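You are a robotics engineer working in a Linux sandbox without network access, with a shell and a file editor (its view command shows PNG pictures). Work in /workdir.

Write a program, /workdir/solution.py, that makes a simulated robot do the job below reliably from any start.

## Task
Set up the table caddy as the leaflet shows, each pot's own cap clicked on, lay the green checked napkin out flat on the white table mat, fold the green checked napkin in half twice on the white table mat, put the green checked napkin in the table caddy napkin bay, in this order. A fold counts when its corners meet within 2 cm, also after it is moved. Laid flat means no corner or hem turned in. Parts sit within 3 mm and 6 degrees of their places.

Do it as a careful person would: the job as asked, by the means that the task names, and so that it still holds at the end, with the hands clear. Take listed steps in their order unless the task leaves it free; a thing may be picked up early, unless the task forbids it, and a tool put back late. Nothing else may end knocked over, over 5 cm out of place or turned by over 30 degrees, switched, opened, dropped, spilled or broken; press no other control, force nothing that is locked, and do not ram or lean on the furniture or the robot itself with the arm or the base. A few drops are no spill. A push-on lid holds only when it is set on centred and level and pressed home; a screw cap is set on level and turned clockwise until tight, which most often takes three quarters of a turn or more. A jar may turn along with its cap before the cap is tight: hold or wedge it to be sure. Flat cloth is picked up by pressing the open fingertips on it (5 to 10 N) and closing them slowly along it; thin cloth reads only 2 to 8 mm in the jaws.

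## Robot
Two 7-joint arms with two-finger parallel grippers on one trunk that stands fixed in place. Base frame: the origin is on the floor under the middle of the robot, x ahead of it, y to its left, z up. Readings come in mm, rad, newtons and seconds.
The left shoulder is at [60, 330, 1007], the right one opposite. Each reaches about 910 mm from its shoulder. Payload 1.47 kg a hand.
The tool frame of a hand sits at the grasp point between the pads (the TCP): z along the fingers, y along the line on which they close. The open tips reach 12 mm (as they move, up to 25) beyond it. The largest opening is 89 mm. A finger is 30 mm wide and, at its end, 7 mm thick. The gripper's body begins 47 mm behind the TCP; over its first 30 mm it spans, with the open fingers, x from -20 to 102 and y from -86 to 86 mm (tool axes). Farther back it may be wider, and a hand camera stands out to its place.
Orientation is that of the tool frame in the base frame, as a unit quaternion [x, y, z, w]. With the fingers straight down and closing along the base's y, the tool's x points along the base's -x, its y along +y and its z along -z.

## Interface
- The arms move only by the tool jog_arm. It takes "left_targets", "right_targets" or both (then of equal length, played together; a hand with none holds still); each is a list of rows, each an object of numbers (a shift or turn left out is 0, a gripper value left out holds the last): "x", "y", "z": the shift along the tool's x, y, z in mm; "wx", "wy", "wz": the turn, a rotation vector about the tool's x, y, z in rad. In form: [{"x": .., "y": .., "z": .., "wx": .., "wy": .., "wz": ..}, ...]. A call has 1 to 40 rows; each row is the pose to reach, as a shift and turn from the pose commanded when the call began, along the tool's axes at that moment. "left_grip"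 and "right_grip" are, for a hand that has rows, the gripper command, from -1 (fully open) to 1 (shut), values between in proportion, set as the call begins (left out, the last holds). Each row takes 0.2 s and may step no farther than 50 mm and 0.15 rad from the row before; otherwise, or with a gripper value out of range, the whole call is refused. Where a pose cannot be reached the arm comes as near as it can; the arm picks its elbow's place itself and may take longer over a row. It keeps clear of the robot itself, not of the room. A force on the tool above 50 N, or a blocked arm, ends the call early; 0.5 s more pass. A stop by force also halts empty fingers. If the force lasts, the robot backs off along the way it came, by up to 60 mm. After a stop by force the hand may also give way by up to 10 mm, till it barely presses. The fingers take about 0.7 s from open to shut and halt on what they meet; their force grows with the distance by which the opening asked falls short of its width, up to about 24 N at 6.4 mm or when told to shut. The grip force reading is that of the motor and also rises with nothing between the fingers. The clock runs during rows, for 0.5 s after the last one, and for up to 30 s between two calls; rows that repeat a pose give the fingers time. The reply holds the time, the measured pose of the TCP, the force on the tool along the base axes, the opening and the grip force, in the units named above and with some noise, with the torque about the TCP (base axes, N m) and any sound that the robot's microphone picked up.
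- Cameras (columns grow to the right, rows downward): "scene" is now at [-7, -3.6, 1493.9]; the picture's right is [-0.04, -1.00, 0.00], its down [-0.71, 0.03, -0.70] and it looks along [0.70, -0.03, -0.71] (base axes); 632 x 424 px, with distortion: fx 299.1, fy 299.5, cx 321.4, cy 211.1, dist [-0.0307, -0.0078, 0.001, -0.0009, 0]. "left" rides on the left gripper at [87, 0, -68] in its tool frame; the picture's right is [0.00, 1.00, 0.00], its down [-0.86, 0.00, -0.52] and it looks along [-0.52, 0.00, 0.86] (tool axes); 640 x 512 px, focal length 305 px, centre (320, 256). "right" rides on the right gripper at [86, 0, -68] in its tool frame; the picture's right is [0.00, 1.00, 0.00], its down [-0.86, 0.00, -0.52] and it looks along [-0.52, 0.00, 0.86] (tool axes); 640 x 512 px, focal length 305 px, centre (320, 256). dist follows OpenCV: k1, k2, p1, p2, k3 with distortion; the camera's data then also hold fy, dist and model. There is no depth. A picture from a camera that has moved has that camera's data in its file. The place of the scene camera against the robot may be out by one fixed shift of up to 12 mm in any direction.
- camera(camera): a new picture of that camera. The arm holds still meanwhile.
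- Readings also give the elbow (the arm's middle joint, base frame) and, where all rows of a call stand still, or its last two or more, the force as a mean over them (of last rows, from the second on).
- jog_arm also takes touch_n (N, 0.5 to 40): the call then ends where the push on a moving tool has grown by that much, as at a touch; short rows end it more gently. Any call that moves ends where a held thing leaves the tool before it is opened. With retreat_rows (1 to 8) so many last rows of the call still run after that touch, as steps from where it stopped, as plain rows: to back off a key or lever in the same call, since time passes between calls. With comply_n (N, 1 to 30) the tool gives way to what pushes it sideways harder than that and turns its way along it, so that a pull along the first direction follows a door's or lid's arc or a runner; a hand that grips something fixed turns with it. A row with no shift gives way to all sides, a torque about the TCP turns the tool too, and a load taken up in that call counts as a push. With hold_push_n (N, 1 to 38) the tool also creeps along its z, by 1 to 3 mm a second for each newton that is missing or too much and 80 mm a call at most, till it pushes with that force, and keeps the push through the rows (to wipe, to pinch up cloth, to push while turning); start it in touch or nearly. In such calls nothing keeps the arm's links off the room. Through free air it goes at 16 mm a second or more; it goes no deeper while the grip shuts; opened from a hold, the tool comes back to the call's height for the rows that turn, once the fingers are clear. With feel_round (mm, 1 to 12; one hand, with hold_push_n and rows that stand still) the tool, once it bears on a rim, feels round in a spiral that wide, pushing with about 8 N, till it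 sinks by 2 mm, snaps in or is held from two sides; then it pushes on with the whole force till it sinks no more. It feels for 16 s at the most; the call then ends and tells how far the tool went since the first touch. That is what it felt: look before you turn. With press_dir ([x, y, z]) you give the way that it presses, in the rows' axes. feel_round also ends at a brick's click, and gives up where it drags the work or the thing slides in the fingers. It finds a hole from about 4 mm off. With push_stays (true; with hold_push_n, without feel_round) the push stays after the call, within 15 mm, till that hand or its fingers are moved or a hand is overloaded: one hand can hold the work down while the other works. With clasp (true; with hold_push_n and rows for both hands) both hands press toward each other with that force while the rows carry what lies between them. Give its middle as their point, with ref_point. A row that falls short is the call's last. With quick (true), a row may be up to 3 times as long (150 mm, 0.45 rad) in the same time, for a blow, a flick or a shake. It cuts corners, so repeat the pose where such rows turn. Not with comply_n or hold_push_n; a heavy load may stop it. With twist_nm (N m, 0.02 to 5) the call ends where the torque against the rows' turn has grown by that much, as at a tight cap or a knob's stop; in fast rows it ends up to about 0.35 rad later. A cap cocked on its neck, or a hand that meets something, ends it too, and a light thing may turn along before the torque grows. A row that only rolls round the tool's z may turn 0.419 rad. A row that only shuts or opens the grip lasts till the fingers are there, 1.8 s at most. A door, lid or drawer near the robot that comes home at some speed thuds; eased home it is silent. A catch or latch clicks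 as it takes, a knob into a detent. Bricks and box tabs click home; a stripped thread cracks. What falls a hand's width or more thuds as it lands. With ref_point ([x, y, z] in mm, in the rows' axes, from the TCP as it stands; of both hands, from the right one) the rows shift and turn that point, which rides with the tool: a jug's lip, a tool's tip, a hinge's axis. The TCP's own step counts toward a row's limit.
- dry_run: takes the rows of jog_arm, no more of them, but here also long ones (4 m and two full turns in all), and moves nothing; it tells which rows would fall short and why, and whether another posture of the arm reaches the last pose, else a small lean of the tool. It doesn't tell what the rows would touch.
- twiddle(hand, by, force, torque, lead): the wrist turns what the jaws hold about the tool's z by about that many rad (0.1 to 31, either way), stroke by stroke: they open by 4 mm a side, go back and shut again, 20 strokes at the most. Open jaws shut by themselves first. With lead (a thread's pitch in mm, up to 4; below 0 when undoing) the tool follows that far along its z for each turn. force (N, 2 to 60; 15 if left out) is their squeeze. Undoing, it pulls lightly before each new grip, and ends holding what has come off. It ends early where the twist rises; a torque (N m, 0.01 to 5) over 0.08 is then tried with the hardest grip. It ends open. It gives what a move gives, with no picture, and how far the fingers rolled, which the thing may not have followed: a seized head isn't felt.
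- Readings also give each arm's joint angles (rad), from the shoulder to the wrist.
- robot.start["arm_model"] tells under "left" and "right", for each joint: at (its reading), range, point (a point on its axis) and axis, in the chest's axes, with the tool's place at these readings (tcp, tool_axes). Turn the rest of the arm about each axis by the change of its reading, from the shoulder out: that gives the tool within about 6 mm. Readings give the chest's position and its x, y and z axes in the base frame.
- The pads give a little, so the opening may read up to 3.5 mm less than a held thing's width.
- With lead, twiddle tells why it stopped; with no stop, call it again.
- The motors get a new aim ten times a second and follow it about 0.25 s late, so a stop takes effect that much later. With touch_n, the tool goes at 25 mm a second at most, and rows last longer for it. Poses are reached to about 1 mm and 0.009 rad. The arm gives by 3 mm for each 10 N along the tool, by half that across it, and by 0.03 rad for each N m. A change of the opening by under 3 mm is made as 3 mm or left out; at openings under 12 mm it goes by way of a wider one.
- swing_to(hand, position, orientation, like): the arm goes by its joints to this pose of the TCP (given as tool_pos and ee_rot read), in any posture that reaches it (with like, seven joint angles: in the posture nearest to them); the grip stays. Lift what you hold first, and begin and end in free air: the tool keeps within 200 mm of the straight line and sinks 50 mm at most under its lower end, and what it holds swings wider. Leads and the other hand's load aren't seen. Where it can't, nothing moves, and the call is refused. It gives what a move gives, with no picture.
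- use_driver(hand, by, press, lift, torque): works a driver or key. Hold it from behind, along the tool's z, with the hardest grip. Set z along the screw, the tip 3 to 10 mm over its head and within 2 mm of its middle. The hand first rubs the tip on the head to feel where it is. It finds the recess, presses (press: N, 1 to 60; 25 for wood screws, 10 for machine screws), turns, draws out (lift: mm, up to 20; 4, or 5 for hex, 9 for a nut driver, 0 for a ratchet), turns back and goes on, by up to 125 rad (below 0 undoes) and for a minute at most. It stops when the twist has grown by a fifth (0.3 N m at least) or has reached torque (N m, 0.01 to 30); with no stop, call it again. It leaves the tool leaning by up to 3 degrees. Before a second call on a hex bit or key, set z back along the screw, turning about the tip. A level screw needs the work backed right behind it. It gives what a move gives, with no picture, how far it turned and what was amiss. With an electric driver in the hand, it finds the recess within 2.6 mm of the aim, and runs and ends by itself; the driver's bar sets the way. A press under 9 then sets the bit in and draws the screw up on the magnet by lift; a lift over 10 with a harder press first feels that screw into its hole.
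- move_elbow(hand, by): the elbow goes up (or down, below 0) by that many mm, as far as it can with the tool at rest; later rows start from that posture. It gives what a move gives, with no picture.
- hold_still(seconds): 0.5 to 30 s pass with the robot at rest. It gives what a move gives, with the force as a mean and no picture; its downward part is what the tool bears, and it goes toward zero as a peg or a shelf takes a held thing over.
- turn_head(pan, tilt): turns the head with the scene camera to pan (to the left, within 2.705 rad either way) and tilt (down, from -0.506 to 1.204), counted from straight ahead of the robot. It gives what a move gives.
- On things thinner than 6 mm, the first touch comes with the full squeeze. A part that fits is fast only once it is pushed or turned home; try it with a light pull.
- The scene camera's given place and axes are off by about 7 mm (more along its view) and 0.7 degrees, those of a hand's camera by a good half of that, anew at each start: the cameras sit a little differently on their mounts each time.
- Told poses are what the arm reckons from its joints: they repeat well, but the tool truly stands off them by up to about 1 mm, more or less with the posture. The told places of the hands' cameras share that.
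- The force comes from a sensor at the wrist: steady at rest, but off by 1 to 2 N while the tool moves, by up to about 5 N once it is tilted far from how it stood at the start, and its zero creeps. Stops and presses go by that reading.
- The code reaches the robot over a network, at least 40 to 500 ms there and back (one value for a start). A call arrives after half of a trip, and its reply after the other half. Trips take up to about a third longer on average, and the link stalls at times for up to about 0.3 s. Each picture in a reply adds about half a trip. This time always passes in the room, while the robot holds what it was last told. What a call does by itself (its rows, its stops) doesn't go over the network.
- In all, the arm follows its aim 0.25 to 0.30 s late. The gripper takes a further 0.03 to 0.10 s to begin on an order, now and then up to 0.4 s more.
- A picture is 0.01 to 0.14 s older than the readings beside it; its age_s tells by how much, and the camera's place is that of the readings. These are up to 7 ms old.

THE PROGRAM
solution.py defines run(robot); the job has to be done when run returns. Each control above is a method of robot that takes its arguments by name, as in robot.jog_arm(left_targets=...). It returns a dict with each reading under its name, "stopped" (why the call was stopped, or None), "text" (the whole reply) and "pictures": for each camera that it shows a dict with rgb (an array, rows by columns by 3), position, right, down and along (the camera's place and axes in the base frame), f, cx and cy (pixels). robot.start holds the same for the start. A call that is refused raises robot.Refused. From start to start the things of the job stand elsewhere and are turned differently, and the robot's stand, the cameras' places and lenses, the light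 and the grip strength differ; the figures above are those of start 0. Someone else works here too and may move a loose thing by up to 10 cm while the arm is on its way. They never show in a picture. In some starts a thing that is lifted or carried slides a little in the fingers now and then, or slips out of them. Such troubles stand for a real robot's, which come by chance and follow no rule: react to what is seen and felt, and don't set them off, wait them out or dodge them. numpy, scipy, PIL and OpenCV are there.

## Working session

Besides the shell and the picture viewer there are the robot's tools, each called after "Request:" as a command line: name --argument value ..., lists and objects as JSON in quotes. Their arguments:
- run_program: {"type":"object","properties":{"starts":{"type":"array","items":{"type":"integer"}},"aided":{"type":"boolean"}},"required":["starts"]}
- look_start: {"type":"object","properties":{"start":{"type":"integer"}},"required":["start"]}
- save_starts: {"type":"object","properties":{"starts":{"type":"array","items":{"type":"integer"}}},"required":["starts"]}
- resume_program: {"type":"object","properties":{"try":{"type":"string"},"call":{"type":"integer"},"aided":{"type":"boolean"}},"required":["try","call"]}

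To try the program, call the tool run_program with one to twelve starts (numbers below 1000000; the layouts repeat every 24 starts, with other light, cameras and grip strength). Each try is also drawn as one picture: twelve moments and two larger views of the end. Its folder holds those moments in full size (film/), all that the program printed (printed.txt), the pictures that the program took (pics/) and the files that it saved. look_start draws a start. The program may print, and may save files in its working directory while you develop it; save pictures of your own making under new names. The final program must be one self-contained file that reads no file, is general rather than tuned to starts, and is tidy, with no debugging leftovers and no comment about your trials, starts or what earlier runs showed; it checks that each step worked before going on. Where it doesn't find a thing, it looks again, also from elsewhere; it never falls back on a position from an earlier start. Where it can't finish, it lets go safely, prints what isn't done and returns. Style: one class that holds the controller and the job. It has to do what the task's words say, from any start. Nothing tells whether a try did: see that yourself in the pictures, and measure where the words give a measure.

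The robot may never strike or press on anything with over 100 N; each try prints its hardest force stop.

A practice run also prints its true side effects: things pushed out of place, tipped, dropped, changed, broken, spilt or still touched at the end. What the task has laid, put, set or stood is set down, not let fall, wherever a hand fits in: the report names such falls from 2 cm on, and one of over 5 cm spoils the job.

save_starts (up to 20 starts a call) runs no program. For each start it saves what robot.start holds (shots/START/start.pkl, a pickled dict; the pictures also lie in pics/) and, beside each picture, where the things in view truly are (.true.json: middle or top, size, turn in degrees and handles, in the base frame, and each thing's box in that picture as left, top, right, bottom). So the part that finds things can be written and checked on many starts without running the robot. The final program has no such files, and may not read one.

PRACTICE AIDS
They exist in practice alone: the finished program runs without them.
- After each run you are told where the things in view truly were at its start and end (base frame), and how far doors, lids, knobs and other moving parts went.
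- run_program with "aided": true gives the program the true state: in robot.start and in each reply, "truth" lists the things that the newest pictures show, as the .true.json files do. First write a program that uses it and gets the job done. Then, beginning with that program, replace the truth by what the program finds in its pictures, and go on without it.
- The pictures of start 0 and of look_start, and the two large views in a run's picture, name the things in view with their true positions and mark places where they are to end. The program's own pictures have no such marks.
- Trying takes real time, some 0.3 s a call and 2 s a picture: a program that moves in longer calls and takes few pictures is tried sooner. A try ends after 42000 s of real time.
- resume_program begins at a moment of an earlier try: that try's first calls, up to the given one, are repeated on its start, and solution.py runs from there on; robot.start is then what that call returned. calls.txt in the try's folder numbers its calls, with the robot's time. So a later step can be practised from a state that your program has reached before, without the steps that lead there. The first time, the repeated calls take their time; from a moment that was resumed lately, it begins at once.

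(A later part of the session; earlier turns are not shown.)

Request:
run_program --starts '[105,106,107,108,109,110,111,112,113,114,115,116]' --aided true

```text
start 105: the program ran to its end; ended at 982 s after 470 calls; force stops 0; side effects: none; picture: runs/037_start105/film.png
truly, at the start (base frame, mm): wooden table caddy middle [723.0, -243.0, 756.0], turned -93.0 degrees; salt cellar middle [581.0, -423.0, 778.0], turned 180.0 degrees; pepper pot middle [651.0, -423.0, 778.0], turned 180.0 degrees; toothpick pot middle [721.0, -423.0, 778.0], turned 180.0 degrees; white pot cap middle [650.0, -493.0, 755.0], turned 180.0 degrees; red pot cap middle [720.0, -493.0, 755.0], turned 180.0 degrees; green pot cap middle [580.0, -493.0, 755.0], turned 180.0 degrees; green checked napkin middle [688.0, 350.0, 759.0], its own corners [[692.0, 364.0, 741.0], [604.0, 409.0, 741.0], [657.0, 300.0, 741.0], [834.0, 322.0, 741.0]], 25% lying open; white table mat top [735.0, 79.0, 740.0], turned -90.0 degrees; table caddy napkin bay top [756.0, -245.0, 746.0], turned -93.0 degrees
truly, at the end (base frame, mm): wooden table caddy middle [726.0, -244.0, 756.0], turned -94.0 degrees; salt cellar middle [632.0, -170.0, 776.0], turned -94.0 degrees; pepper pot middle [627.0, -236.0, 776.0], turned -95.0 degrees; toothpick pot middle [621.0, -302.0, 776.0], turned -96.0 degrees; white pot cap middle [632.0, -170.0, 804.0], turned -47.0 degrees; red pot cap middle [627.0, -236.0, 804.0], turned -96.0 degrees; green pot cap middle [621.0, -302.0, 804.0], turned -96.0 degrees; green checked napkin middle [593.0, 92.0, 730.0], its own corners [[507.0, -58.0, 641.0], [522.0, 255.0, 696.0], [767.0, 222.0, 741.0], [736.0, -69.0, 747.0]], 71% lying open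; white table mat top [735.0, 79.0, 740.0], turned -90.0 degrees; table caddy napkin bay top [759.0, -246.0, 746.0], turned -94.0 degrees

start 106: the program ran to its end; ended at 985 s after 447 calls; force stops 0; side effects: green napkin is still touched; picture: runs/037_start106/film.png
truly, at the start (base frame, mm): wooden table caddy middle [707.0, -222.0, 756.0], turned -91.0 degrees; salt cellar middle [612.0, -418.0, 778.0], turned 177.0 degrees; pepper pot middle [682.0, -421.0, 778.0], turned 177.0 degrees; toothpick pot middle [752.0, -425.0, 778.0], turned 177.0 degrees; white pot cap middle [679.0, -491.0, 755.0], turned 177.0 degrees; red pot cap middle [749.0, -495.0, 755.0], turned 177.0 degrees; green pot cap middle [609.0, -488.0, 755.0], turned 177.0 degrees; green checked napkin middle [688.0, 350.0, 759.0], its own corners [[692.0, 364.0, 741.0], [604.0, 409.0, 741.0], [657.0, 300.0, 741.0], [834.0, 322.0, 741.0]], 25% lying open; white table mat top [735.0, 79.0, 740.0], turned -90.0 degrees; table caddy napkin bay top [740.0, -222.0, 746.0], turned -91.0 degrees
truly, at the end (base frame, mm): wooden table caddy middle [712.0, -240.0, 756.0], turned -98.0 degrees; salt cellar middle [622.0, -159.0, 776.0], turned -83.0 degrees; pepper pot middle [613.0, -226.0, 776.0], turned -77.0 degrees; toothpick pot middle [604.0, -291.0, 776.0], turned -95.0 degrees; white pot cap middle [622.0, -159.0, 804.0], turned -88.0 degrees; red pot cap middle [613.0, -226.0, 804.0], turned -99.0 degrees; green pot cap middle [604.0, -291.0, 804.0], turned -103.0 degrees; green checked napkin middle [838.0, 89.0, 754.0], its own corners [[750.0, -66.0, 742.0], [881.0, 60.0, 744.0], [838.0, 305.0, 811.0], [866.0, 34.0, 741.0]], 25% lying open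; white table mat top [735.0, 79.0, 740.0], turned -90.0 degrees; table caddy napkin bay top [744.0, -244.0, 746.0], turned -98.0 degrees

start 107: the program ran to its end; ended at 880 s after 423 calls; force stops 0; side effects: green napkin is still touched; picture: runs/037_start107/film.png
truly, at the start (base frame, mm): wooden table caddy middle [711.0, -233.0, 756.0], turned -84.0 degrees; salt cellar middle [590.0, -408.0, 778.0], turned 171.0 degrees; pepper pot middle [659.0, -419.0, 778.0], turned 171.0 degrees; toothpick pot middle [728.0, -429.0, 778.0], turned 171.0 degrees; white pot cap middle [649.0, -488.0, 755.0], turned 171.0 degrees; red pot cap middle [718.0, -498.0, 755.0], turned 171.0 degrees; green pot cap middle [579.0, -478.0, 755.0], turned 171.0 degrees; green checked napkin middle [688.0, 350.0, 759.0], its own corners [[692.0, 364.0, 741.0], [604.0, 409.0, 741.0], [657.0, 300.0, 741.0], [834.0, 322.0, 741.0]], 25% lying open; white table mat top [735.0, 79.0, 740.0], turned -90.0 degrees; table caddy napkin bay top [744.0, -229.0, 746.0], turned -84.0 degrees
truly, at the end (base frame, mm): wooden table caddy middle [712.0, -233.0, 756.0], turned -84.0 degrees; salt cellar middle [606.0, -178.0, 776.0], turned -90.0 degrees; pepper pot middle [613.0, -243.0, 776.0], turned -84.0 degrees; toothpick pot middle [620.0, -309.0, 776.0], turned -84.0 degrees; white pot cap middle [606.0, -178.0, 804.0], turned -85.0 degrees; red pot cap middle [613.0, -243.0, 804.0], turned -83.0 degrees; green pot cap middle [620.0, -309.0, 804.0], turned -86.0 degrees; green checked napkin middle [809.0, 158.0, 759.0], its own corners [[779.0, -56.0, 743.0], [747.0, 99.0, 754.0], [807.0, 308.0, 790.0], [748.0, 149.0, 743.0]], 28% lying open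; white table mat top [735.0, 79.0, 740.0], turned -90.0 degrees; table caddy napkin bay top [745.0, -229.0, 746.0], turned -84.0 degrees; table caddy leaflet middle [1059.0, -84.0, 873.0], turned -109.0 degrees

start 108: the program ran to its end; ended at 818 s after 394 calls; force stops 0; side effects: none; picture: runs/037_start108/film.png
truly, at the start (base frame, mm): wooden table caddy middle [705.0, -259.0, 756.0], turned -92.0 degrees; salt cellar middle [605.0, -418.0, 778.0], turned 180.0 degrees; pepper pot middle [675.0, -418.0, 778.0], turned 180.0 degrees; toothpick pot middle [745.0, -418.0, 778.0], turned 180.0 degrees; white pot cap middle [675.0, -488.0, 755.0], turned -180.0 degrees; red pot cap middle [745.0, -488.0, 755.0], turned -180.0 degrees; green pot cap middle [605.0, -488.0, 755.0], turned -180.0 degrees; green checked napkin middle [688.0, 351.0, 759.0], its own corners [[692.0, 364.0, 741.0], [603.0, 409.0, 741.0], [656.0, 300.0, 741.0], [834.0, 322.0, 741.0]], 25% lying open; white table mat top [735.0, 79.0, 740.0], turned -90.0 degrees; table caddy napkin bay top [738.0, -261.0, 746.0], turned -92.0 degrees; little grey board middle [675.0, -453.0, 744.0], turned -90.0 degrees
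truly, at the end (base frame, mm): wooden table caddy middle [705.0, -259.0, 756.0], turned -93.0 degrees; salt cellar middle [609.0, -189.0, 776.0], turned -93.0 degrees; pepper pot middle [606.0, -255.0, 776.0], turned -93.0 degrees; toothpick pot middle [603.0, -320.0, 776.0], turned -92.0 degrees; white pot cap middle [609.0, -189.0, 804.0], turned -93.0 degrees; red pot cap middle [606.0, -255.0, 804.0], turned -92.0 degrees; green pot cap middle [603.0, -320.0, 804.0], turned -95.0 degrees; green checked napkin middle [644.0, 139.0, 743.0], its own corners [[527.0, 282.0, 742.0], [576.0, 299.0, 741.0], [618.0, -29.0, 741.0], [610.0, 2.0, 741.0]], 52% lying open; white table mat top [735.0, 79.0, 740.0], turned -90.0 degrees; table caddy napkin bay top [738.0, -260.0, 746.0], turned -93.0 degrees; little grey board middle [677.0, -455.0, 744.0], turned -90.0 degrees

start 109: the program ran to its end; ended at 910 s after 411 calls; force stops 0; side effects: green napkin is still touched; picture: runs/037_start109/film.png
truly, at the start (base frame, mm): wooden table caddy middle [696.0, -250.0, 756.0], turned -89.0 degrees; salt cellar middle [596.0, -407.0, 778.0], turned 175.0 degrees; pepper pot middle [666.0, -413.0, 778.0], turned 175.0 degrees; toothpick pot middle [735.0, -420.0, 778.0], turned 175.0 degrees; white pot cap middle [659.0, -483.0, 755.0], turned 175.0 degrees; red pot cap middle [729.0, -490.0, 755.0], turned 175.0 degrees; green pot cap middle [589.0, -477.0, 755.0], turned 175.0 degrees; green checked napkin middle [688.0, 350.0, 759.0], its own corners [[692.0, 364.0, 741.0], [604.0, 409.0, 741.0], [657.0, 300.0, 741.0], [834.0, 322.0, 741.0]], 25% lying open; white table mat top [735.0, 79.0, 740.0], turned -90.0 degrees; table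 caddy napkin bay top [729.0, -249.0, 746.0], turned -89.0 degrees; little grey board middle [662.0, -448.0, 744.0], turned -95.0 degrees
truly, at the end (base frame, mm): wooden table caddy middle [696.0, -249.0, 756.0], turned -89.0 degrees; salt cellar middle [595.0, -186.0, 776.0], turned -94.0 degrees; pepper pot middle [596.0, -252.0, 776.0], turned -88.0 degrees; toothpick pot middle [598.0, -318.0, 776.0], turned -89.0 degrees; white pot cap middle [595.0, -186.0, 804.0], turned -89.0 degrees; red pot cap middle [596.0, -252.0, 804.0], turned -87.0 degrees; green pot cap middle [598.0, -318.0, 804.0], turned -89.0 degrees; green checked napkin middle [663.0, 246.0, 757.0], its own corners [[652.0, 278.0, 741.0], [688.0, 57.0, 741.0], [625.0, 153.0, 741.0], [612.0, 384.0, 741.0]], 33% lying open; white table mat top [735.0, 79.0, 740.0], turned -90.0 degrees; table caddy napkin bay top [729.0, -249.0, 746.0], turned -89.0 degrees

start 110: the program ran to its end; ended at 895 s after 396 calls; force stops 0; side effects: none; picture: runs/037_start110/film.png
truly, at the start (base frame, mm): wooden table caddy middle [698.0, -219.0, 756.0], turned -84.0 degrees; salt cellar middle [610.0, -417.0, 778.0], turned -180.0 degrees; pepper pot middle [680.0, -417.0, 778.0], turned -180.0 degrees; toothpick pot middle [750.0, -416.0, 778.0], turned -180.0 degrees; white pot cap middle [681.0, -487.0, 755.0], turned -180.0 degrees; red pot cap middle [751.0, -486.0, 755.0], turned -180.0 degrees; green pot cap middle [611.0, -487.0, 755.0], turned -180.0 degrees; green checked napkin middle [688.0, 350.0, 759.0], its own corners [[692.0, 364.0, 741.0], [604.0, 409.0, 741.0], [657.0, 300.0, 741.0], [834.0, 322.0, 741.0]], 25% lying open; white table mat top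 [735.0, 79.0, 740.0], turned -90.0 degrees; table caddy napkin bay top [731.0, -216.0, 746.0], turned -84.0 degrees
truly, at the end (base frame, mm): wooden table caddy middle [697.0, -220.0, 756.0], turned -85.0 degrees; salt cellar middle [591.0, -163.0, 776.0], turned -87.0 degrees; pepper pot middle [597.0, -229.0, 776.0], turned -79.0 degrees; toothpick pot middle [603.0, -294.0, 776.0], turned -83.0 degrees; white pot cap middle [591.0, -163.0, 804.0], turned -85.0 degrees; red pot cap middle [597.0, -229.0, 804.0], turned -85.0 degrees; green pot cap middle [603.0, -294.0, 804.0], turned -86.0 degrees; green checked napkin middle [665.0, 132.0, 754.0], its own corners [[635.0, 292.0, 741.0], [742.0, 121.0, 742.0], [699.0, -2.0, 741.0], [585.0, 98.0, 750.0]], 28% lying open; white table mat top [735.0, 79.0, 740.0], turned -90.0 degrees; table caddy napkin bay top [729.0, -217.0, 746.0], turned -85.0 degrees

start 111: the program ran to its end; ended at 897 s after 388 calls; force stops 0; side effects: green napkin is still touched; picture: runs/037_start111/film.png
truly, at the start (base frame, mm): wooden table caddy middle [704.0, -222.0, 756.0], turned -96.0 degrees; salt cellar middle [587.0, -405.0, 778.0], turned 167.0 degrees; pepper pot middle [655.0, -421.0, 778.0], turned 167.0 degrees; toothpick pot middle [723.0, -437.0, 778.0], turned 167.0 degrees; white pot cap middle [639.0, -489.0, 755.0], turned 167.0 degrees; red pot cap middle [707.0, -505.0, 755.0], turned 167.0 degrees; green pot cap middle [571.0, -473.0, 755.0], turned 167.0 degrees; green checked napkin middle [688.0, 350.0, 759.0], its own corners [[692.0, 364.0, 741.0], [604.0, 409.0, 741.0], [657.0, 300.0, 741.0], [834.0, 322.0, 741.0]], 25% lying open; white table mat top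 [735.0, 79.0, 740.0], turned -90.0 degrees; table caddy napkin bay top [737.0, -226.0, 746.0], turned -96.0 degrees
truly, at the end (base frame, mm): wooden table caddy middle [704.0, -222.0, 756.0], turned -96.0 degrees; salt cellar middle [612.0, -146.0, 776.0], turned -97.0 degrees; pepper pot middle [605.0, -212.0, 776.0], turned -98.0 degrees; toothpick pot middle [598.0, -277.0, 776.0], turned -98.0 degrees; white pot cap middle [612.0, -146.0, 804.0], turned -96.0 degrees; red pot cap middle [605.0, -212.0, 804.0], turned -96.0 degrees; green pot cap middle [598.0, -277.0, 804.0], turned -98.0 degrees; green checked napkin middle [654.0, 215.0, 756.0], its own corners [[668.0, 437.0, 763.0], [622.0, 161.0, 741.0], [626.0, 16.0, 741.0], [636.0, 194.0, 741.0]], 31% lying open; white table mat top [735.0, 79.0, 740.0], turned -90.0 degrees; table caddy napkin bay top [737.0, -226.0, 746.0], turned -96.0 degrees

start 112: the program ran to its end; ended at 920 s after 422 calls; force stops 0; side effects: green napkin is still touched; picture: runs/037_start112/film.png
truly, at the start (base frame, mm): wooden table caddy middle [732.0, -216.0, 756.0], turned -102.0 degrees; salt cellar middle [637.0, -404.0, 778.0], turned 163.0 degrees; pepper pot middle [704.0, -425.0, 778.0], turned 163.0 degrees; toothpick pot middle [771.0, -446.0, 778.0], turned 163.0 degrees; white pot cap middle [683.0, -492.0, 755.0], turned 163.0 degrees; red pot cap middle [750.0, -513.0, 755.0], turned 163.0 degrees; green pot cap middle [616.0, -471.0, 755.0], turned 163.0 degrees; green checked napkin middle [688.0, 350.0, 759.0], its own corners [[692.0, 364.0, 741.0], [604.0, 409.0, 741.0], [657.0, 300.0, 741.0], [834.0, 322.0, 741.0]], 25% lying open; white table mat top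 [735.0, 79.0, 740.0], turned -90.0 degrees; table caddy napkin bay top [764.0, -223.0, 746.0], turned -102.0 degrees
truly, at the end (base frame, mm): wooden table caddy middle [732.0, -216.0, 756.0], turned -102.0 degrees; salt cellar middle [648.0, -131.0, 776.0], turned -103.0 degrees; pepper pot middle [634.0, -196.0, 776.0], turned -101.0 degrees; toothpick pot middle [621.0, -261.0, 776.0], turned -103.0 degrees; white pot cap middle [648.0, -131.0, 804.0], turned -102.0 degrees; red pot cap middle [634.0, -196.0, 804.0], turned -101.0 degrees; green pot cap middle [621.0, -261.0, 804.0], turned -103.0 degrees; green checked napkin middle [652.0, 216.0, 754.0], its own corners [[595.0, 215.0, 743.0], [614.0, 73.0, 741.0], [659.0, 99.0, 742.0], [661.0, 332.0, 741.0]], 41% lying open; white table mat top [735.0, 79.0, 740.0], turned -90.0 degrees; table caddy napkin bay top [764.0, -223.0, 746.0], turned -102.0 degrees

start 113: the program ran to its end; ended at 883 s after 437 calls; force stops 0; side effects: none; picture: runs/037_start113/film.png
truly, at the start (base frame, mm): wooden table caddy middle [688.0, -218.0, 756.0], turned -104.0 degrees; salt cellar middle [608.0, -417.0, 778.0], turned 177.0 degrees; pepper pot middle [677.0, -420.0, 778.0], turned 177.0 degrees; toothpick pot middle [747.0, -423.0, 778.0], turned 177.0 degrees; white pot cap middle [674.0, -490.0, 755.0], turned 177.0 degrees; red pot cap middle [744.0, -493.0, 755.0], turned 177.0 degrees; green pot cap middle [604.0, -487.0, 755.0], turned 177.0 degrees; green checked napkin middle [688.0, 350.0, 759.0], its own corners [[692.0, 364.0, 741.0], [604.0, 409.0, 741.0], [657.0, 300.0, 741.0], [834.0, 322.0, 741.0]], 25% lying open; white table mat top [735.0, 79.0, 740.0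], turned -90.0 degrees; table caddy napkin bay top [720.0, -226.0, 746.0], turned -104.0 degrees
truly, at the end (base frame, mm): wooden table caddy middle [689.0, -218.0, 756.0], turned -104.0 degrees; salt cellar middle [609.0, -130.0, 776.0], turned -105.0 degrees; pepper pot middle [592.0, -194.0, 776.0], turned -99.0 degrees; toothpick pot middle [576.0, -258.0, 776.0], turned -105.0 degrees; white pot cap middle [609.0, -130.0, 804.0], turned -102.0 degrees; red pot cap middle [592.0, -194.0, 804.0], turned -104.0 degrees; green pot cap middle [576.0, -258.0, 804.0], turned -106.0 degrees; green checked napkin middle [672.0, 108.0, 754.0], its own corners [[668.0, 178.0, 741.0], [734.0, -65.0, 741.0], [681.0, 100.0, 746.0], [609.0, 259.0, 741.0]], 42% lying open; white table mat top [735.0, 79.0, 740.0], turned -90.0 degrees; table caddy napkin bay top [721.0, -226.0, 746.0], turned -104.0 degrees

start 114: the program ran to its end; ended at 968 s after 414 calls; force stops 0; side effects: none; picture: runs/037_start114/film.png
truly, at the start (base frame, mm): wooden table caddy middle [731.0, -244.0, 756.0], turned -91.0 degrees; salt cellar middle [619.0, -434.0, 778.0], turned -171.0 degrees; pepper pot middle [688.0, -423.0, 778.0], turned -171.0 degrees; toothpick pot middle [757.0, -413.0, 778.0], turned -171.0 degrees; white pot cap middle [699.0, -493.0, 755.0], turned -171.0 degrees; red pot cap middle [768.0, -482.0, 755.0], turned -171.0 degrees; green pot cap middle [629.0, -503.0, 755.0], turned -171.0 degrees; green checked napkin middle [688.0, 350.0, 759.0], its own corners [[692.0, 364.0, 741.0], [604.0, 409.0, 741.0], [657.0, 300.0, 741.0], [834.0, 322.0, 741.0]], 25% lying open; white table mat top [735.0, 79.0, 740.0], turned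 -90.0 degrees; table caddy napkin bay top [764.0, -244.0, 746.0], turned -91.0 degrees
truly, at the end (base frame, mm): wooden table caddy middle [731.0, -243.0, 756.0], turned -91.0 degrees; salt cellar middle [633.0, -176.0, 776.0], turned -90.0 degrees; pepper pot middle [632.0, -242.0, 776.0], turned -90.0 degrees; toothpick pot middle [631.0, -308.0, 776.0], turned -89.0 degrees; white pot cap middle [633.0, -176.0, 804.0], turned -90.0 degrees; red pot cap middle [632.0, -242.0, 804.0], turned -90.0 degrees; green pot cap middle [631.0, -308.0, 804.0], turned -91.0 degrees; green checked napkin middle [621.0, 74.0, 742.0], its own corners [[504.0, -85.0, 726.0], [769.0, -87.0, 754.0], [778.0, 236.0, 744.0], [507.0, 241.0, 741.0]], 86% lying open; white table mat top [735.0, 79.0, 740.0], turned -90.0 degrees; table caddy napkin bay top [764.0, -244.0, 746.0], turned -91.0 degrees

start 115: the program ran to its end; ended at 882 s after 425 calls; force stops 0; side effects: green napkin is still touched; picture: runs/037_start115/film.png
truly, at the start (base frame, mm): wooden table caddy middle [696.0, -234.0, 756.0], turned -105.0 degrees; salt cellar middle [605.0, -418.0, 778.0], turned 180.0 degrees; pepper pot middle [675.0, -418.0, 778.0], turned 180.0 degrees; toothpick pot middle [745.0, -418.0, 778.0], turned 180.0 degrees; white pot cap middle [675.0, -488.0, 755.0], turned 180.0 degrees; red pot cap middle [745.0, -488.0, 755.0], turned 180.0 degrees; green pot cap middle [605.0, -488.0, 755.0], turned 180.0 degrees; green checked napkin middle [688.0, 350.0, 759.0], its own corners [[692.0, 364.0, 741.0], [604.0, 409.0, 741.0], [657.0, 300.0, 741.0], [834.0, 322.0, 741.0]], 25% lying open; white table mat top [735.0, 79.0, 740.0], turned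 -90.0 degrees; table caddy napkin bay top [727.0, -242.0, 746.0], turned -105.0 degrees
truly, at the end (base frame, mm): wooden table caddy middle [696.0, -236.0, 756.0], turned -107.0 degrees; salt cellar middle [620.0, -143.0, 776.0], turned -108.0 degrees; pepper pot middle [600.0, -206.0, 776.0], turned -107.0 degrees; toothpick pot middle [581.0, -269.0, 776.0], turned -110.0 degrees; white pot cap middle [620.0, -143.0, 804.0], turned -107.0 degrees; red pot cap middle [600.0, -206.0, 804.0], turned -108.0 degrees; green pot cap middle [581.0, -269.0, 804.0], turned -108.0 degrees; green checked napkin middle [670.0, 96.0, 747.0], its own corners [[751.0, -68.0, 741.0], [679.0, -64.0, 741.0], [714.0, 258.0, 741.0], [724.0, 257.0, 751.0]], 44% lying open; white table mat top [735.0, 79.0, 740.0], turned -90.0 degrees; table caddy napkin bay top [727.0, -245.0, 746.0], turned -107.0 degrees; table caddy leaflet middle [1048.0, -134.0, 873.0], turned -84.0 degrees; little grey board middle [676.0, -453.0, 744.0], turned -90.0 degrees

start 116: the program ran to its end; ended at 913 s after 410 calls; force stops 0; side effects: none; picture: runs/037_start116/film.png
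truly, at the start (base frame, mm): wooden table caddy middle [739.0, -227.0, 756.0], turned -99.0 degrees; salt cellar middle [605.0, -418.0, 778.0], turned 180.0 degrees; pepper pot middle [675.0, -418.0, 778.0], turned 180.0 degrees; toothpick pot middle [745.0, -418.0, 778.0], turned 180.0 degrees; white pot cap middle [675.0, -488.0, 755.0], turned 180.0 degrees; red pot cap middle [745.0, -488.0, 755.0], turned 180.0 degrees; green pot cap middle [605.0, -488.0, 755.0], turned 180.0 degrees; green checked napkin middle [688.0, 350.0, 759.0], its own corners [[692.0, 364.0, 741.0], [604.0, 409.0, 741.0], [657.0, 300.0, 741.0], [834.0, 322.0, 741.0]], 25% lying open; white table mat top [735.0, 79.0, 740.0], turned -90.0 degrees; table caddy napkin bay top [771.0, -232.0, 746.0], turned -99.0 degrees
truly, at the end (base frame, mm): wooden table caddy middle [738.0, -228.0, 756.0], turned -99.0 degrees; salt cellar middle [649.0, -148.0, 776.0], turned -100.0 degrees; pepper pot middle [639.0, -212.0, 776.0], turned -99.0 degrees; toothpick pot middle [629.0, -278.0, 776.0], turned -100.0 degrees; white pot cap middle [649.0, -148.0, 804.0], turned -100.0 degrees; red pot cap middle [639.0, -212.0, 804.0], turned -99.0 degrees; green pot cap middle [629.0, -278.0, 804.0], turned -99.0 degrees; green checked napkin middle [549.0, 47.0, 731.0], its own corners [[720.0, 88.0, 741.0], [483.0, 234.0, 675.0], [499.0, -95.0, 642.0], [501.0, -68.0, 770.0]], 42% lying open; white table mat top [735.0, 79.0, 740.0], turned -90.0 degrees; table caddy napkin bay top [770.0, -233.0, 746.0], turned -99.0 degrees
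```

```bash
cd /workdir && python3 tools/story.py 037
```

```text
105 [SLIP #52 carry] [SLIP #111 carry] k409 s300 laid39=84 flat40=325 [FORCED #186 look_down] s303 laid43=86 flat44=328 fold145=5 fold248=58 [MEET #265] fold249=58 fold251=54 [MEET #283] [EMPTY #294 pinch] k281 k299 k331 k311 k309 k297 [SLIP #372 trail] k331 k313 k328 k302 k357 s302 laid67=71 flat68=236 [SHAPE #456]
106 k409 s307 laid30=85 flat31=329 fold132=6 [SHAPE #178] s285 laid34=43 [a move fell short #204 drag] k330 k310 k313 k304 k322 k347 s289 laid43=82 flat44=325 fold145=11 fold248=9 end51=11 DONE 
   ROUND [EMPTY #371 pinch] k266 k401 [REACH #429] k385
107 k407 s311 laid27=84 flat28=327 fold129=4 [FORCED #158 look_down] s303 laid31=46 [a move fell short #184 drag] k349 s286 laid35=80 flat36=327 fold137=19 fold240=28 end43=26 DONE 
   ROUND [SLIP #321 trail] k191 k316 k320 k330 k342 [REACH #396] k346
108 k399 s307 laid26=84 flat27=325 fold128=6 fold231=13 end34=10 DONE 
   ROUND k359 s282 laid43=84 flat44=328 fold145=4 [FORCED #278 look_down] s306 laid47=46 flat48=77 [SHAPE #307] k303 k300 k309 k342 [NO2ND #357] [REACH #371] [REACH #375] [REACH #379] [REACH #383] [EMPTY #394 pinch]
109 k413 s307 laid26=85 flat27=326 [FORCED #140 look_down] s302 laid30=83 flat31=331 [EMPTY #187 pinch] s307 laid34=85 flat35=327 fold136=4 fold239=9 end42=11 DONE 
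   ROUND k275 k297 [SLIP #340 trail] k248 k319 k230 [EMPTY #382 pinch] k272
110 k419 s310 laid26=86 flat27=326 [EMPTY #149 pinch] s304 laid30=84 flat31=329 fold132=61 [SHAPE #200] s287 laid34=39 [a move fell short #226 drag] [REACH #240] k297 k342 s249 [NEIGH #286] k277 k320 k333 k283 k307 k298 k300 k341 [NO2ND #382] [NOOPEN #386]
111 k397 s308 laid26=85 flat27=324 fold128=9 [FORCED #152 look_down] s285 laid30=45 flat31=128 [SHAPE #181] k362 s262 [NEIGH #214] k345 [REACH #230] k328 k325 k365 s283 laid42=83 flat43=327 fold144=14 fold247=16 end50=15 DONE 
   ROUND
112 [EMPTY #50 grip] k392 s305 laid32=85 flat33=328 fold134=10 fold237=18 end40=17 DONE 
   ROUND k324 k314 [EMPTY #265 pinch] [REACH #269] [REACH #273] [REACH #277] [REACH #281] k295 k306 k302 k257 k288 [EMPTY #351 pinch] k309 k291 k261 [EMPTY #394 pinch] k278
113 k385 s309 laid26=86 flat27=327 [FORCED #139 look_down] s301 laid30=88 flat31=326 [EMPTY #186 pinch] [EMPTY #208 pinch] s307 laid35=84 flat36=330 fold137=6 fold240=58 [MEET #278] fold241=58 fold243=104 [MEET #296] k246 k345 s279 laid48=83 flat49=319 fold150=12 fold253=24 end56=14 DONE 
   ROUND
114 [EMPTY #50 grip] k400 s309 laid32=85 flat33=326 fold134=9 fold237=14 end40=16 DONE 
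   ROUND [EMPTY #233 pinch] k305 k296 k366 [EMPTY #303 pinch] k392 s285 laid58=80 flat59=326 fold160=16 [FORCED #355 look_down] s263 [NEIGH #370] k383 s307
115 [SLIP #85 carry] k395 s304 laid32=86 flat33=327 fold134=7 [FORCED #173 look_down] s281 laid36=80 flat37=332 fold138=88 [SHAPE #215] [EMPTY #229 carry_cloth] k351 s296 laid43=90 flat44=294 [SHAPE #281] s298 laid47=87 flat48=311 fold149=47 [SHAPE #332] s311 laid51=85 flat52=299 [SHAPE #361] s308 laid55=85 flat56=328 fold157=75 [SHAPE #412] [EMPTY #425 pinch]
116 k394 s309 laid27=84 flat28=322 fold129=7 fold232=12 end35=14 DONE 
   ROUND k294 k304 k305 k342 [NO2ND #281] k321 k356 s291 laid50=83 flat51=325 fold152=36 [SHAPE #346] s300 laid54=75 flat55=325 fold156=48 [SHAPE #388] s296
```

```bash
cd /workdir && cat tools/story.py | head -60; cat dev/hook.py
```

```text
import sys,glob,re,ast,numpy as np
# story.py RUN [starts]: one line per start with the main events
for d in sorted(glob.glob(f'/workdir/runs/{int(sys.argv[1]):03d}_*'),key=lambda d:int(re.findall(r'\d+',d)[-1])):
    s=d.split('start')[-1]
    if len(sys.argv)>2 and s not in sys.argv[2].split(','): continue
    out=[]; last=''; n=0
    for l in open(d+'/log.txt'):
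        m=re.match(r'#(\d+) t=(\d+) (\S+)',l)
        if m: n=m[1]; last=m[3]
        m=re.match(r'\s+look p(\d+)_',l)
        if m: p=m[1]
        m=re.match(r'\s+napkin (\S+) (\[\[.*\]\]) (\S+) (\S+)',l)
        if m:
            K=np.array(ast.literal_eval(m[2])); D=np.linalg.norm(K[:,None]-K[None],axis=2)
            v={'flat':min(D[i,(i+1)%4] for i in range(4)),'fold1':min(max(D[0,1],D[2,3]),max(D[0,3],D[1,2])),'fold2':D.max(),'end':D.max(),'laid':float(m[3])*100}.get(m[1])
            if v is not None: out.append(f'{m[1]}{p}={v:.0f}')
        if 'KITE' in l: out.append('k'+l.split()[-1])
        if 'STRETCH 350' in l: out.append('s'+l.split()[-1])
        if 'ROUND' in l: out.append('\n   ROUND')
        if 'DONE' in l or 'Done.' in l: out.append('DONE')
        if l.startswith('>>> Trouble'):
            t=l[13:].strip()
            for a,b in (('not lie as','SHAPE'),('do not meet','MEET'),('left the tool','SLIP'),('not in the fing','EMPTY'),('neighbouring','NEIGH'),('out of reach','REACH'),('blocked','BLOCK'),('would not open','NOOPEN'),('second corner','NO2ND'),('not found','LOST')):
                if a in t: t=b
            out.append(f'[{t[:40]} #{n} {last.split("<")[-1] if t not in ("SHAPE","MEET","REACH","NEIGH","NOOPEN","NO2ND","LOST") else ""}]'.replace(' ]',']'))
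    print(s,' '.join(out))


# ---- development only
import pickle, sys, builtins, traceback
np.set_printoptions(precision=1, suppress=True, linewidth=200, legacy='1.25')
LOG = open('log.txt', 'w')
def log(*a): LOG.write(' '.join(map(str, a)) + '\n'); LOG.flush()
def print(*a): log('>>>', *a); a[0] == 'Trouble:' or builtins.print(*a)
def chain():
    f, out = sys._getframe(2), []
    while f:
        if f.f_code.co_name not in ('call', 'jog', 'attempt', 'run', 'look', '<module>') and isinstance(f.f_locals.get('self'), CaddyJob): out.append(f.f_code.co_name)
        f = f.f_back
    return out or ['main']
class Dev(CaddyJob):
    n = 0; calls = 0; truth = {}; tag = None
    def call(self, name, **a):
        try: r = super().call(name, **a)
        except RuntimeError as e: log('   ! REFUSED', str(e)[:200]); raise
        self.calls += 1; S = self.state
        self.truth = {**self.truth, **{t['name']: t for t in r.get('truth') or []}}
        notes = [l[:110] for l in r['text'].split('\n') if l != 'taken' and 'as much as was asked' not in l and not l.startswith(('time', 'left_', 'right_', 'chest', 'head', 'left joints', 'right joints', 'stops so', 'hardest press', 'the force on the tool changed'))]
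        if name != 'camera':
            hs = [h for h in HANDS if h + '_targets' in a or a.get('hand') == h]
            log(f"#{self.calls} t={S['time']:.0f} {'<'.join(chain()[:2])}", *[f"{h[0]}{self.at(h).round().astype(int).tolist()} w={self.width(h)} Fz={S[h+'_force'][2]} e={round(S[h+'_elbow'][1])}".replace(', ', ',') for h in hs], *['! ' + l for l in notes])
            if S['left_elbow'][1] > 385 and LEFT in hs: log('   ! ELBOW', S['left_elbow'], S['left_joint angles'])
        return r
    def jog(self, rows, grip, **o):
        r = super().jog(rows, grip, **o)
        if not r and 'touch_n' not in o:
            for h in rows[-1]:
                d = np.linalg.norm(self.frame(h)[0] - rows[-1][h][0]); a = np.degrees((self.frame(h)[1].inv() * rows[-1][h][1]).magnitude())
                if d > 10 or a > 5: log('   ! SHORT', h, round(d), round(a), np.array(self.state[h + '_joint angles']))
        return r
    def look(self):
        pic = super().look(); self.n += 1; name = self.tag or chain()[0]; self.tag = None
        pickle.dump({'pic': self.state['pictures'][RIGHT], 'truth': self.state.get('truth'), 'mount': self.mount, 'read': {k: v for k, v in self.state.items() if k not in ('pictures', 'truth', 'text', 'arm_model')}}, open(f'p{self.n:02d}_{name}.pkl', 'wb'))
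        t = [t for t in self.state.get('truth') or [] if 'napkin' in t['name'] and 'own_corners' in t]
        log(f'   look p{self.n:02d}_{name} after #{self.calls}')
        if t and self.mat is not None: log('   napkin', name, t[0]['own_corners'], t[0]['lies_open'], t[0]['top_z'])
        return pic
    def confirm(self, pic, kind, colour, foot, reach=7., rise=0.):
        r = super().confirm(pic, kind, colour, foot, reach, rise)
        if chain()[0] not in ('calibrate', 'track_caddy', 'find_parts'): log('   confirm', kind, colour, np.array(foot), '->', r, round(float(self.fit(pic, kind, foot, reach, rise)[1]), 2))
        return r
    def calibrate(self, pics): super().calibrate(pics); log('   mount', self.mount)
    def find_parts(self, pics): r = super().find_parts(pics); log('   caddy', self.caddy, {k[1][0] + k[0]: v[:2] for k, v in r.items()}); return r
    def wanted_turn(self, *a):
        r = super().wanted_turn(*a)
        if a: log('   turn', round(r, 1))
        return r
    def inspect(self, place, width, length, slack=40, cut=40):
        who = chain()[0]; x = place[0] - self.edge
        self.tag = {'pull_onto_mat': 'laid', 'lay_flat': 'flat', 'take_near_corners': 'relay', 'put_in_bay': 'end', 'lift_folded': 'edge'}.get(who) or ('fold1' if width > length else 'fold2' if width == length else 'turned' if x > 170 else 'edge2')
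        try: return super().inspect(place, width, length, slack, cut)
        finally: log('   CORNERS', None if self.napkin is None else self.napkin.round().astype(int).tolist())
    def pull_onto_mat(self): self.tag = 'laid'; super().pull_onto_mat()
    def trail(self, twist):
        self.tag = 'kite'; o, t = super().trail(twist); log('   KITE', round(gap(t, self.at(LEFT)))); return o, t
    def take_second_corner(self): self.tag = 'mid'; super().take_second_corner()
    def stretch(self, most): r = super().stretch(most); log('   STRETCH', most, round(r)); return r
    def shot(self, name, camera='scene'):
        r = self.robot.camera(camera=camera); self.n += 1
        pickle.dump({'pic': r['pictures'][camera], 'truth': r.get('truth')}, open(f'p{self.n:02d}_{name}.pkl', 'wb'))
        t = [t for t in r.get('truth') or [] if 'own_corners' in t]
        if t: log('   napkin', name, t[0]['own_corners'], t[0]['lies_open'], t[0]['top_z'])
        elif camera == 'scene': self.shot(name, RIGHT)
def run(robot):
    job = Dev(robot)
    try: main(job)
    except Exception: log(traceback.format_exc()); builtins.print('CRASH', traceback.format_exc()[-60:])
def main(job): job.run()
```

```bash
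cd /workdir && diff <(cat old/src36/*.py) <(cat src/*.py) | head -250
```

```text
37c37
< HEM_OVERHANG, CREASE_OVERHANG, SCOOP_TILT, SCOOP_OPENING = 27., 23., 50, 52
---
> HEM_OVERHANG, CREASE_OVERHANG, SCOOP_TILT, SCOOP_OPENING = 26., 23., 50, 52
41,42c41,42
< FETCH_OPENING = 38
< TAB_FALL = 29.5                  # how far beyond the fingertips such a hem comes to lie
---
> TAB_FALL = 30.5                  # how far beyond the fingertips such a hem comes to lie
> PINCH_OPENING, PEEL_OPENING = 44, 36         # to pinch up cloth, and to pinch up its top layer alone
123c123,124
<         self.relays = 0                  # how often in a row it was laid again from its near corners
---
>         self.layered = False             # whether it may lie in layers
>         self.relays = 0                  # how often in a row it was laid again from its far corners
521,522c522,523
<         """Search for the pots and caps that are still loose."""
<         self.parts = {}
---
>         """The feet of the pots and caps that still stand loose, by (kind, colour)."""
>         parts = {}
535,536c536,538
<                         best, self.parts[kind, colour] = merit, np.median([f for f, m in found if m], axis=0)
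<                 pot = self.parts.get((kind, colour), pot)
---
>                         best, parts[kind, colour] = merit, np.median([f for f, m in found if m], axis=0)
>                 pot = parts.get((kind, colour), pot)
>         return parts
573c575
<         things = [('well', None, self.slot(i)) for i in range(3)] + [(*key, foot) for key, foot in self.parts.items()]
---
>         things = [('well', None, self.slot(i)) for i in range(3)] + [(*part, foot) for part, foot in self.find_parts(pics).items()]
603d604
<             self.find_parts(pics)
608c609
<                 self.find_parts(pics)
---
>                 self.parts = self.find_parts(pics)
611c612
<             places = [self.parts.pop(need) + WAIST[need[0]] * UP] if need in self.parts else []
---
>             places = [foot + WAIST[need[0]] * UP for part, foot in self.find_parts(pics).items() if part == need]
816c817
<             if abs(turn) < 3.5 or not tries_left:
---
>             if abs(turn) < 2.8 or not tries_left:
959a961,965
>     @staticmethod
>     def is_rectangle(outline):
>         short, long = sorted(cv2.minAreaRect(outline.astype(np.float32))[1])
>         return short > 0.7 * HALF and cv2.contourArea(outline.astype(np.float32)) > 0.7 * short * long
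> 
963,964c969
<         short, long = sorted(cv2.minAreaRect(outline.astype(np.float32))[1])
<         if short > 0.7 * HALF and cv2.contourArea(outline.astype(np.float32)) > 0.7 * short * long:
---
>         if self.is_rectangle(outline):
994c999
<     def leans(self, hand, xy, way):
---
>     def leans(self, hand, xy, way, span=614):
997c1002
<                 if self.posture(hand, self.standing(xy, way, lean * toward(way)))[0] < 614]
---
>                 if self.posture(hand, self.standing(xy, way, lean * toward(way)))[0] < span]
1000c1005
<         leans = self.leans(hand, xy, way)
---
>         leans = self.leans(hand, xy, way) or self.leans(hand, xy, way, 620) or self.leans(hand, xy, way, 628)
1016c1021
<     def pinch(self, spots, opening=44):
---
>     def pinch(self, spots, opening=PINCH_OPENING):
1087d1091
<         x, y = self.mat - (110, 0)
1089,1090c1093,1095
<                    + [pose((x, y + dy), z, 60) for dy, z in ((-130, 1190), (-90, 1120), (125, 775))]})
<         self.loose_end = self.at(hand)[:2]
---
>                    + [pose(self.mat + (dx, dy), z, 60) for dx, dy, z in
>                       ((10, -115, 1190), (0, -90, 1130), (-50, 10, 1020), (-125, 160, 775))]})
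>         self.loose_end = self.at(hand)[:2] + (0, 50)
1107c1112,1113
<         spots = [(tip - 17.5 * toward(way), way - 30) for tip, way in tips] + [(inner, heading(inner - SHOULDER[LEFT][:2]))]
---
>         inside, opening = (32, PEEL_OPENING) if self.layered else (17.5, PINCH_OPENING)
>         spots = [(tip - inside * toward(way), way - 30) for tip, way in tips] + [(inner, heading(inner - SHOULDER[LEFT][:2]))]
1111c1117
<                 self.pinch({LEFT: (xy, yaw)})
---
>                 self.pinch({LEFT: (xy, yaw)}, opening)
1153c1159
<         for _ in range(8):
---
>         for _ in range(10):
1156c1162
<                 twists = [0, 25, 0]
---
>                 twists = [0, 25]
1172c1178
<                 self.loose_end = tail
---
>                 self.loose_end, self.layered = tail, length <= NAPKIN + 7
1175,1176c1181,1182
<     def take_near_corners(self, outline):
<         """Lift a napkin that lies open, but not flat, by its near corners."""
---
>     def lies_across(self, outline):
>         """Whether the napkin lies as a rectangle, open or folded once, with its whole width across the table."""
1178,1181c1184,1201
<         across = unit(near[0] - near[1])
<         self.pinch({h: (near[i] + 28 * unit(far[i] - near[i]) - 18 * SIDE[h] * across, heading(across))
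<                     for i, h in enumerate(HANDS)})
<         self.hold_up({h: (40, 0, 150) for h in HANDS})
---
>         return self.is_rectangle(outline) and min(near[0, 1] - near[1, 1], far[0, 1] - far[1, 1]) > NAPKIN - 70
> 
>     def take_far_corners(self, pic, outline):
>         """Lift a napkin that lies across the table by the far corners of its top layer."""
>         near, far = self.corners(pic, outline)[0]
>         across, surplus = unit(far[0] - far[1]), far[:, 0].max() - self.edge - 245
>         if surplus > 15:
>             sides = {h: far[i] + 0.45 * (near[i] - far[i]) - 25 * SIDE[h] * across for i, h in enumerate(HANDS)}
>             self.slide({h: (xy, xy - (surplus, 0)) for h, xy in sides.items()}, 0, {h: 0 for h in HANDS})
>             self.park(LEFT)
>             pic, outline = self.see_napkin((self.edge + 150, self.lane()))
>             if not self.lies_across(outline):
>                 raise RuntimeError('the napkin has rucked up')
>             far = self.corners(pic, outline)[0][1]
>             across = unit(far[0] - far[1])
>         self.pinch({h: (far[i] - 29 * toward(heading(across) - 90) - 19 * SIDE[h] * across, heading(across))
>                     for i, h in enumerate(HANDS)}, 40)
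>         self.hold_up({h: (-40, 0, 150) for h in HANDS})
1202c1222
<         goal = np.array([self.mat[0] - MAT / 2 + NAPKIN - 17, self.lane() + 8])
---
>         goal = np.array([self.mat[0] - MAT / 2 + NAPKIN - 17, min(self.lane() + 8, self.mat[1] + 23)])
1215,1216c1235,1236
<             spot = self.bay() + np.clip(corner + (15, -28), (-76, -55), (76, 55)) @ sides
<         self.pinch({RIGHT: (spot, yaw)}, FETCH_OPENING)
---
>             spot = self.bay() + np.clip(corner + (15, -33), (-76, -55), (76, 55)) @ sides
>         self.pinch({RIGHT: (spot, yaw)}, PEEL_OPENING)
1223c1243
<         _, outline = self.see_napkin(self.mat + (0, 200))
---
>         pic, outline = self.see_napkin(self.mat + (0, 200))
1226,1227c1246,1247
<             _, outline = self.see_napkin(self.mat + (-80, 0))
<         if cv2.contourArea(outline.astype(np.float32)) > 0.7 * NAPKIN ** 2 and self.relays < 2:
---
>             pic, outline = self.see_napkin(self.mat + (-80, 0))
>         if self.lies_across(outline) and self.relays < 4:
1229c1249
<             self.take_near_corners(outline)
---
>             self.take_far_corners(pic, outline)
1232a1253
>         self.layered = True
1245c1266
<         self.pinch({h: (side - 20 * SIDE[h] * across + (1.3 + 2 * SIDE[h], 0), heading(across))
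---
>         self.pinch({h: (side - 20 * SIDE[h] * across + (2 + 3.5 * SIDE[h], 0), heading(across))
1287c1308
<         ends = {h: np.array([far[i][0] - TAB_FALL, self.at(h)[1] + far[1][1] - near[1][1] + 2, TABLE + 20]) for i, h in enumerate(HANDS)}
---
>         ends = {h: np.array([far[i][0] - TAB_FALL, self.at(h)[1] + far[1][1] - near[1][1], TABLE + 20]) for i, h in enumerate(HANDS)}
1328c1349
<             self.check_fold(*self.inspect((self.edge + 200, y), HALF, HALF), TABLE + 5, HALF + 7, 15)
---
>             self.check_fold(*self.inspect((self.edge + 200, y), HALF, HALF), TABLE + 5, HALF + 10, 17.5)
1333c1354
<             self.check_fold(*self.inspect((self.edge + 130, y), HALF, HALF), TABLE + 5, HALF + 10, 16)
---
>             self.check_fold(*self.inspect((self.edge + 130, y), HALF, HALF), TABLE + 5, HALF + 14, 19)
1340a1362
>         """Draw the hanging napkin over the mat and the caddy's side, so that it comes to lie flat in the bay."""
1358c1380
<         self.check_fold(pic, outline, FLOOR + 6, HALF + 18, 14.5)
---
>         self.check_fold(pic, outline, FLOOR + 6, HALF + 22, 21)
```

```bash
cd /workdir && for s in 109:178:188 110:140:150 113:177:187 113:196:209 108:140:152; do IFS=: read a b c <<< "$s"; echo "== $a"; awk -v b=$b -v c=$c '/^#/{n=substr($1,2)+0} n>=b && n<=c' runs/037_start$a/log.txt | cut -c1-230; done
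```

```text
== 109
#178 t=364 move<look_down r[681,52,1007,45,22,22] w=88.7 Fz=0.1 e=-279
   look p31_flat after #179
   napkin flat [[893.0, -75.0, 741.0], [559.0, -79.0, 741.0], [557.0, 252.0, 741.0], [894.0, 257.0, 742.0]] 1.0 745.0
   CORNERS [[[560, 253], [563, -82]], [[892, 256], [894, -78]]]
#180 t=368 move<hover l[732,234,754,91,0,0] w=43.5 Fz=0.3 e=268 r[726,-60,760,90,0,21] w=44.0 Fz=-0.1 e=-313
#181 t=370 shift<press_on l[733,234,741,90,0,0] w=43.5 Fz=0.5 e=267
#182 t=372 shift<press_on l[734,234,741,90,0,0] w=44.0 Fz=7.5 e=267
#183 t=377 shift<pinch l[734,234,742,90,0,0] w=2.0 Fz=7.1 e=267
#184 t=379 shift<press_on r[725,-60,746,90,0,21] w=44.0 Fz=0.0 e=-313
#185 t=381 shift<press_on r[728,-60,745,90,0,21] w=44.0 Fz=6.3 e=-312
#186 t=383 shift<pinch r[728,-61,746,90,0,21] w=0.0 Fz=5.9 e=-312
#187 t=385 shift<pinch l[734,234,766,90,0,0] w=2.0 Fz=-0.2 e=268 r[726,-59,767,90,-1,21] w=0.0 Fz=-0.4 e=-312
>>> Trouble: the napkin is not in the fingers
#188 t=387 shift<let_go l[734,234,767,90,0,0] w=58.0 Fz=-0.1 e=268 r[726,-59,767,90,-1,21] w=57.6 Fz=-0.3 e=-312
== 110
#140 t=296 move<look_down r[683,50,1007,45,22,22] w=88.8 Fz=-0.9 e=-272
   look p27_flat after #141
   napkin flat [[554.0, -71.0, 741.0], [886.0, -75.0, 745.0], [886.0, 251.0, 743.0], [549.0, 258.0, 741.0]] 0.98 746.0
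   CORNERS [[[552, 256], [555, -73]], [[886, 249], [889, -79]]]
#142 t=300 move<hover l[725,231,755,91,0,0] w=43.7 Fz=0.6 e=266 r[720,-55,760,90,0,17] w=44.4 Fz=0.0 e=-294
#143 t=302 shift<press_on l[725,231,741,91,0,0] w=43.7 Fz=1.7 e=265
#144 t=304 shift<press_on l[726,231,741,91,0,0] w=43.9 Fz=6.0 e=265
#145 t=306 shift<pinch l[727,232,742,91,0,0] w=2.1 Fz=5.2 e=265
#146 t=308 shift<press_on r[720,-56,744,90,0,17] w=44.4 Fz=0.7 e=-294
#147 t=310 shift<press_on r[721,-56,743,90,0,17] w=44.9 Fz=7.8 e=-293
#148 t=311 shift<pinch r[720,-56,744,90,0,17] w=0.0 Fz=0.2 e=-294 ! stopped in row 1 (right hand): the held thing left the tool; the commanded pose is now the measured one
#149 t=312 shift<pinch l[726,232,767,91,0,0] w=2.1 Fz=0.4 e=266 r[721,-56,770,90,0,17] w=0.0 Fz=0.0 e=-295
>>> Trouble: the napkin is not in the fingers
#150 t=314 shift<let_go l[727,231,767,91,0,0] w=58.0 Fz=0.7 e=266 r[721,-56,770,90,0,17] w=58.0 Fz=-0.2 e=-295
== 113
#177 t=331 move<look_down r[683,65,1007,45,22,22] w=88.8 Fz=1.1 e=-268
   look p31_flat after #178
   napkin flat [[887.0, -65.0, 741.0], [553.0, -59.0, 745.0], [563.0, 267.0, 751.0], [893.0, 264.0, 747.0]] 1.0 751.0
   CORNERS [[[560, 267], [553, -64]], [[899, 267], [892, -70]]]
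#179 t=335 move<hover l[733,246,755,89,0,0] w=43.5 Fz=-0.3 e=271 r[723,-47,761,89,1,18] w=43.5 Fz=1.1 e=-297
#180 t=337 shift<press_on l[734,246,741,89,0,0] w=43.5 Fz=0.4 e=270
#181 t=338 shift<press_on l[735,246,740,89,0,0] w=44.4 Fz=7.1 e=270
#182 t=340 shift<pinch l[735,246,741,88,0,0] w=0.9 Fz=7.1 e=270
#183 t=342 shift<press_on r[722,-47,746,89,1,18] w=43.5 Fz=1.8 e=-296
#184 t=343 shift<press_on r[723,-47,745,89,1,18] w=44.1 Fz=7.2 e=-296
#185 t=345 shift<pinch r[723,-47,746,89,1,18] w=0.0 Fz=7.1 e=-295
#186 t=346 shift<pinch l[735,246,766,88,0,0] w=0.9 Fz=-0.5 e=271 r[722,-47,768,89,1,18] w=0.0 Fz=0.9 e=-297
>>> Trouble: the napkin is not in the fingers
#187 t=348 shift<let_go l[735,246,766,88,0,0] w=58.5 Fz=-0.2 e=271 r[722,-47,768,89,1,18] w=57.9 Fz=1.0 e=-297
== 113
#196 t=365 move<drag l[612,258,745,0,13,0] w=0.0 Fz=6.1 e=301 r[601,-35,745,0,13,0] w=0.0 Fz=6.7 e=-225
#197 t=367 shift<rise l[610,259,819,0,12,0] w=0.0 Fz=0.1 e=309 r[599,-36,821,0,12,0] w=0.0 Fz=0.8 e=-242
#198 t=369 swing<park l[681,391,900,0,0,0] w=0.0 Fz=-0.2 e=348
#199 t=371 move<look_down r[617,64,1007,45,22,22] w=88.8 Fz=0.9 e=-274
   look p33_look_down after #200
   napkin look_down [[748.0, -59.0, 741.0], [497.0, -43.0, 654.0], [492.0, 283.0, 681.0], [736.0, 274.0, 745.0]] 0.75 761.0
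#201 t=376 move<hover l[711,253,756,92,0,0] w=39.9 Fz=-0.1 e=271 r[722,-47,761,92,-1,23] w=39.6 Fz=1.2 e=-299
#202 t=377 shift<press_on l[711,253,741,92,0,0] w=39.9 Fz=0.6 e=271
#203 t=379 shift<press_on l[713,253,741,92,0,0] w=40.5 Fz=8.0 e=271
#204 t=381 shift<pinch l[713,253,741,92,0,0] w=2.1 Fz=7.2 e=271
#205 t=382 shift<press_on r[722,-47,747,92,-1,23] w=39.6 Fz=2.2 e=-298
#206 t=384 shift<press_on r[722,-47,747,92,-1,23] w=39.9 Fz=7.0 e=-298
#207 t=385 shift<pinch r[722,-47,747,92,0,23] w=0.0 Fz=8.0 e=-298
#208 t=386 shift<pinch l[713,253,766,92,0,0] w=2.1 Fz=-0.3 e=272 r[721,-47,768,92,-1,23] w=0.0 Fz=1.4 e=-299
>>> Trouble: the napkin is not in the fingers
#209 t=388 shift<let_go l[713,253,766,92,0,0] w=57.9 Fz=-0.2 e=272 r[722,-47,768,92,-1,23] w=57.9 Fz=1.0 e=-300
== 108
#140 t=265 shift<rise l[858,228,818,14,44,11] w=0.0 Fz=-1.0 e=240 r[857,-43,817,14,44,11] w=0.0 Fz=-0.6 e=-227
#141 t=267 swing<park l[680,391,900,0,0,0] w=0.0 Fz=-0.7 e=349
#142 t=269 move<look_down r[681,50,1005,45,22,22] w=88.8 Fz=-1.0 e=-274
   look p27_flat after #143
   napkin flat [[548.0, -68.0, 741.0], [880.0, -75.0, 744.0], [883.0, 250.0, 744.0], [546.0, 263.0, 741.0]] 0.98 750.0
   CORNERS [[[546, 261], [545, -70]], [[880, 251], [883, -76]]]
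#144 t=274 move<hover l[718,236,756,90,0,0] w=44.4 Fz=-0.3 e=266 r[713,-53,760,90,0,12] w=44.0 Fz=0.0 e=-281
#145 t=275 shift<press_on l[718,236,741,90,0,0] w=44.4 Fz=0.3 e=266
#146 t=277 shift<press_on l[719,236,741,90,0,0] w=44.8 Fz=7.2 e=266
#147 t=282 shift<pinch l[719,236,742,90,0,0] w=2.4 Fz=7.0 e=266
#148 t=284 shift<press_on r[713,-53,743,90,0,12] w=44.0 Fz=0.7 e=-280
#149 t=285 shift<press_on r[714,-52,743,90,0,12] w=44.4 Fz=6.2 e=-280
#150 t=288 shift<pinch r[715,-52,745,90,0,12] w=2.0 Fz=7.4 e=-280
#151 t=289 shift<pinch l[719,236,767,90,0,0] w=2.4 Fz=-0.8 e=267 r[713,-52,762,90,-1,12] w=2.0 Fz=-0.3 e=-281
#152 t=294 move<carry_cloth l[588,239,749,90,30,0] w=2.4 Fz=-0.6 e=262 r[588,-49,750,90,30,0] w=2.0 Fz=-0.2 e=-218
```

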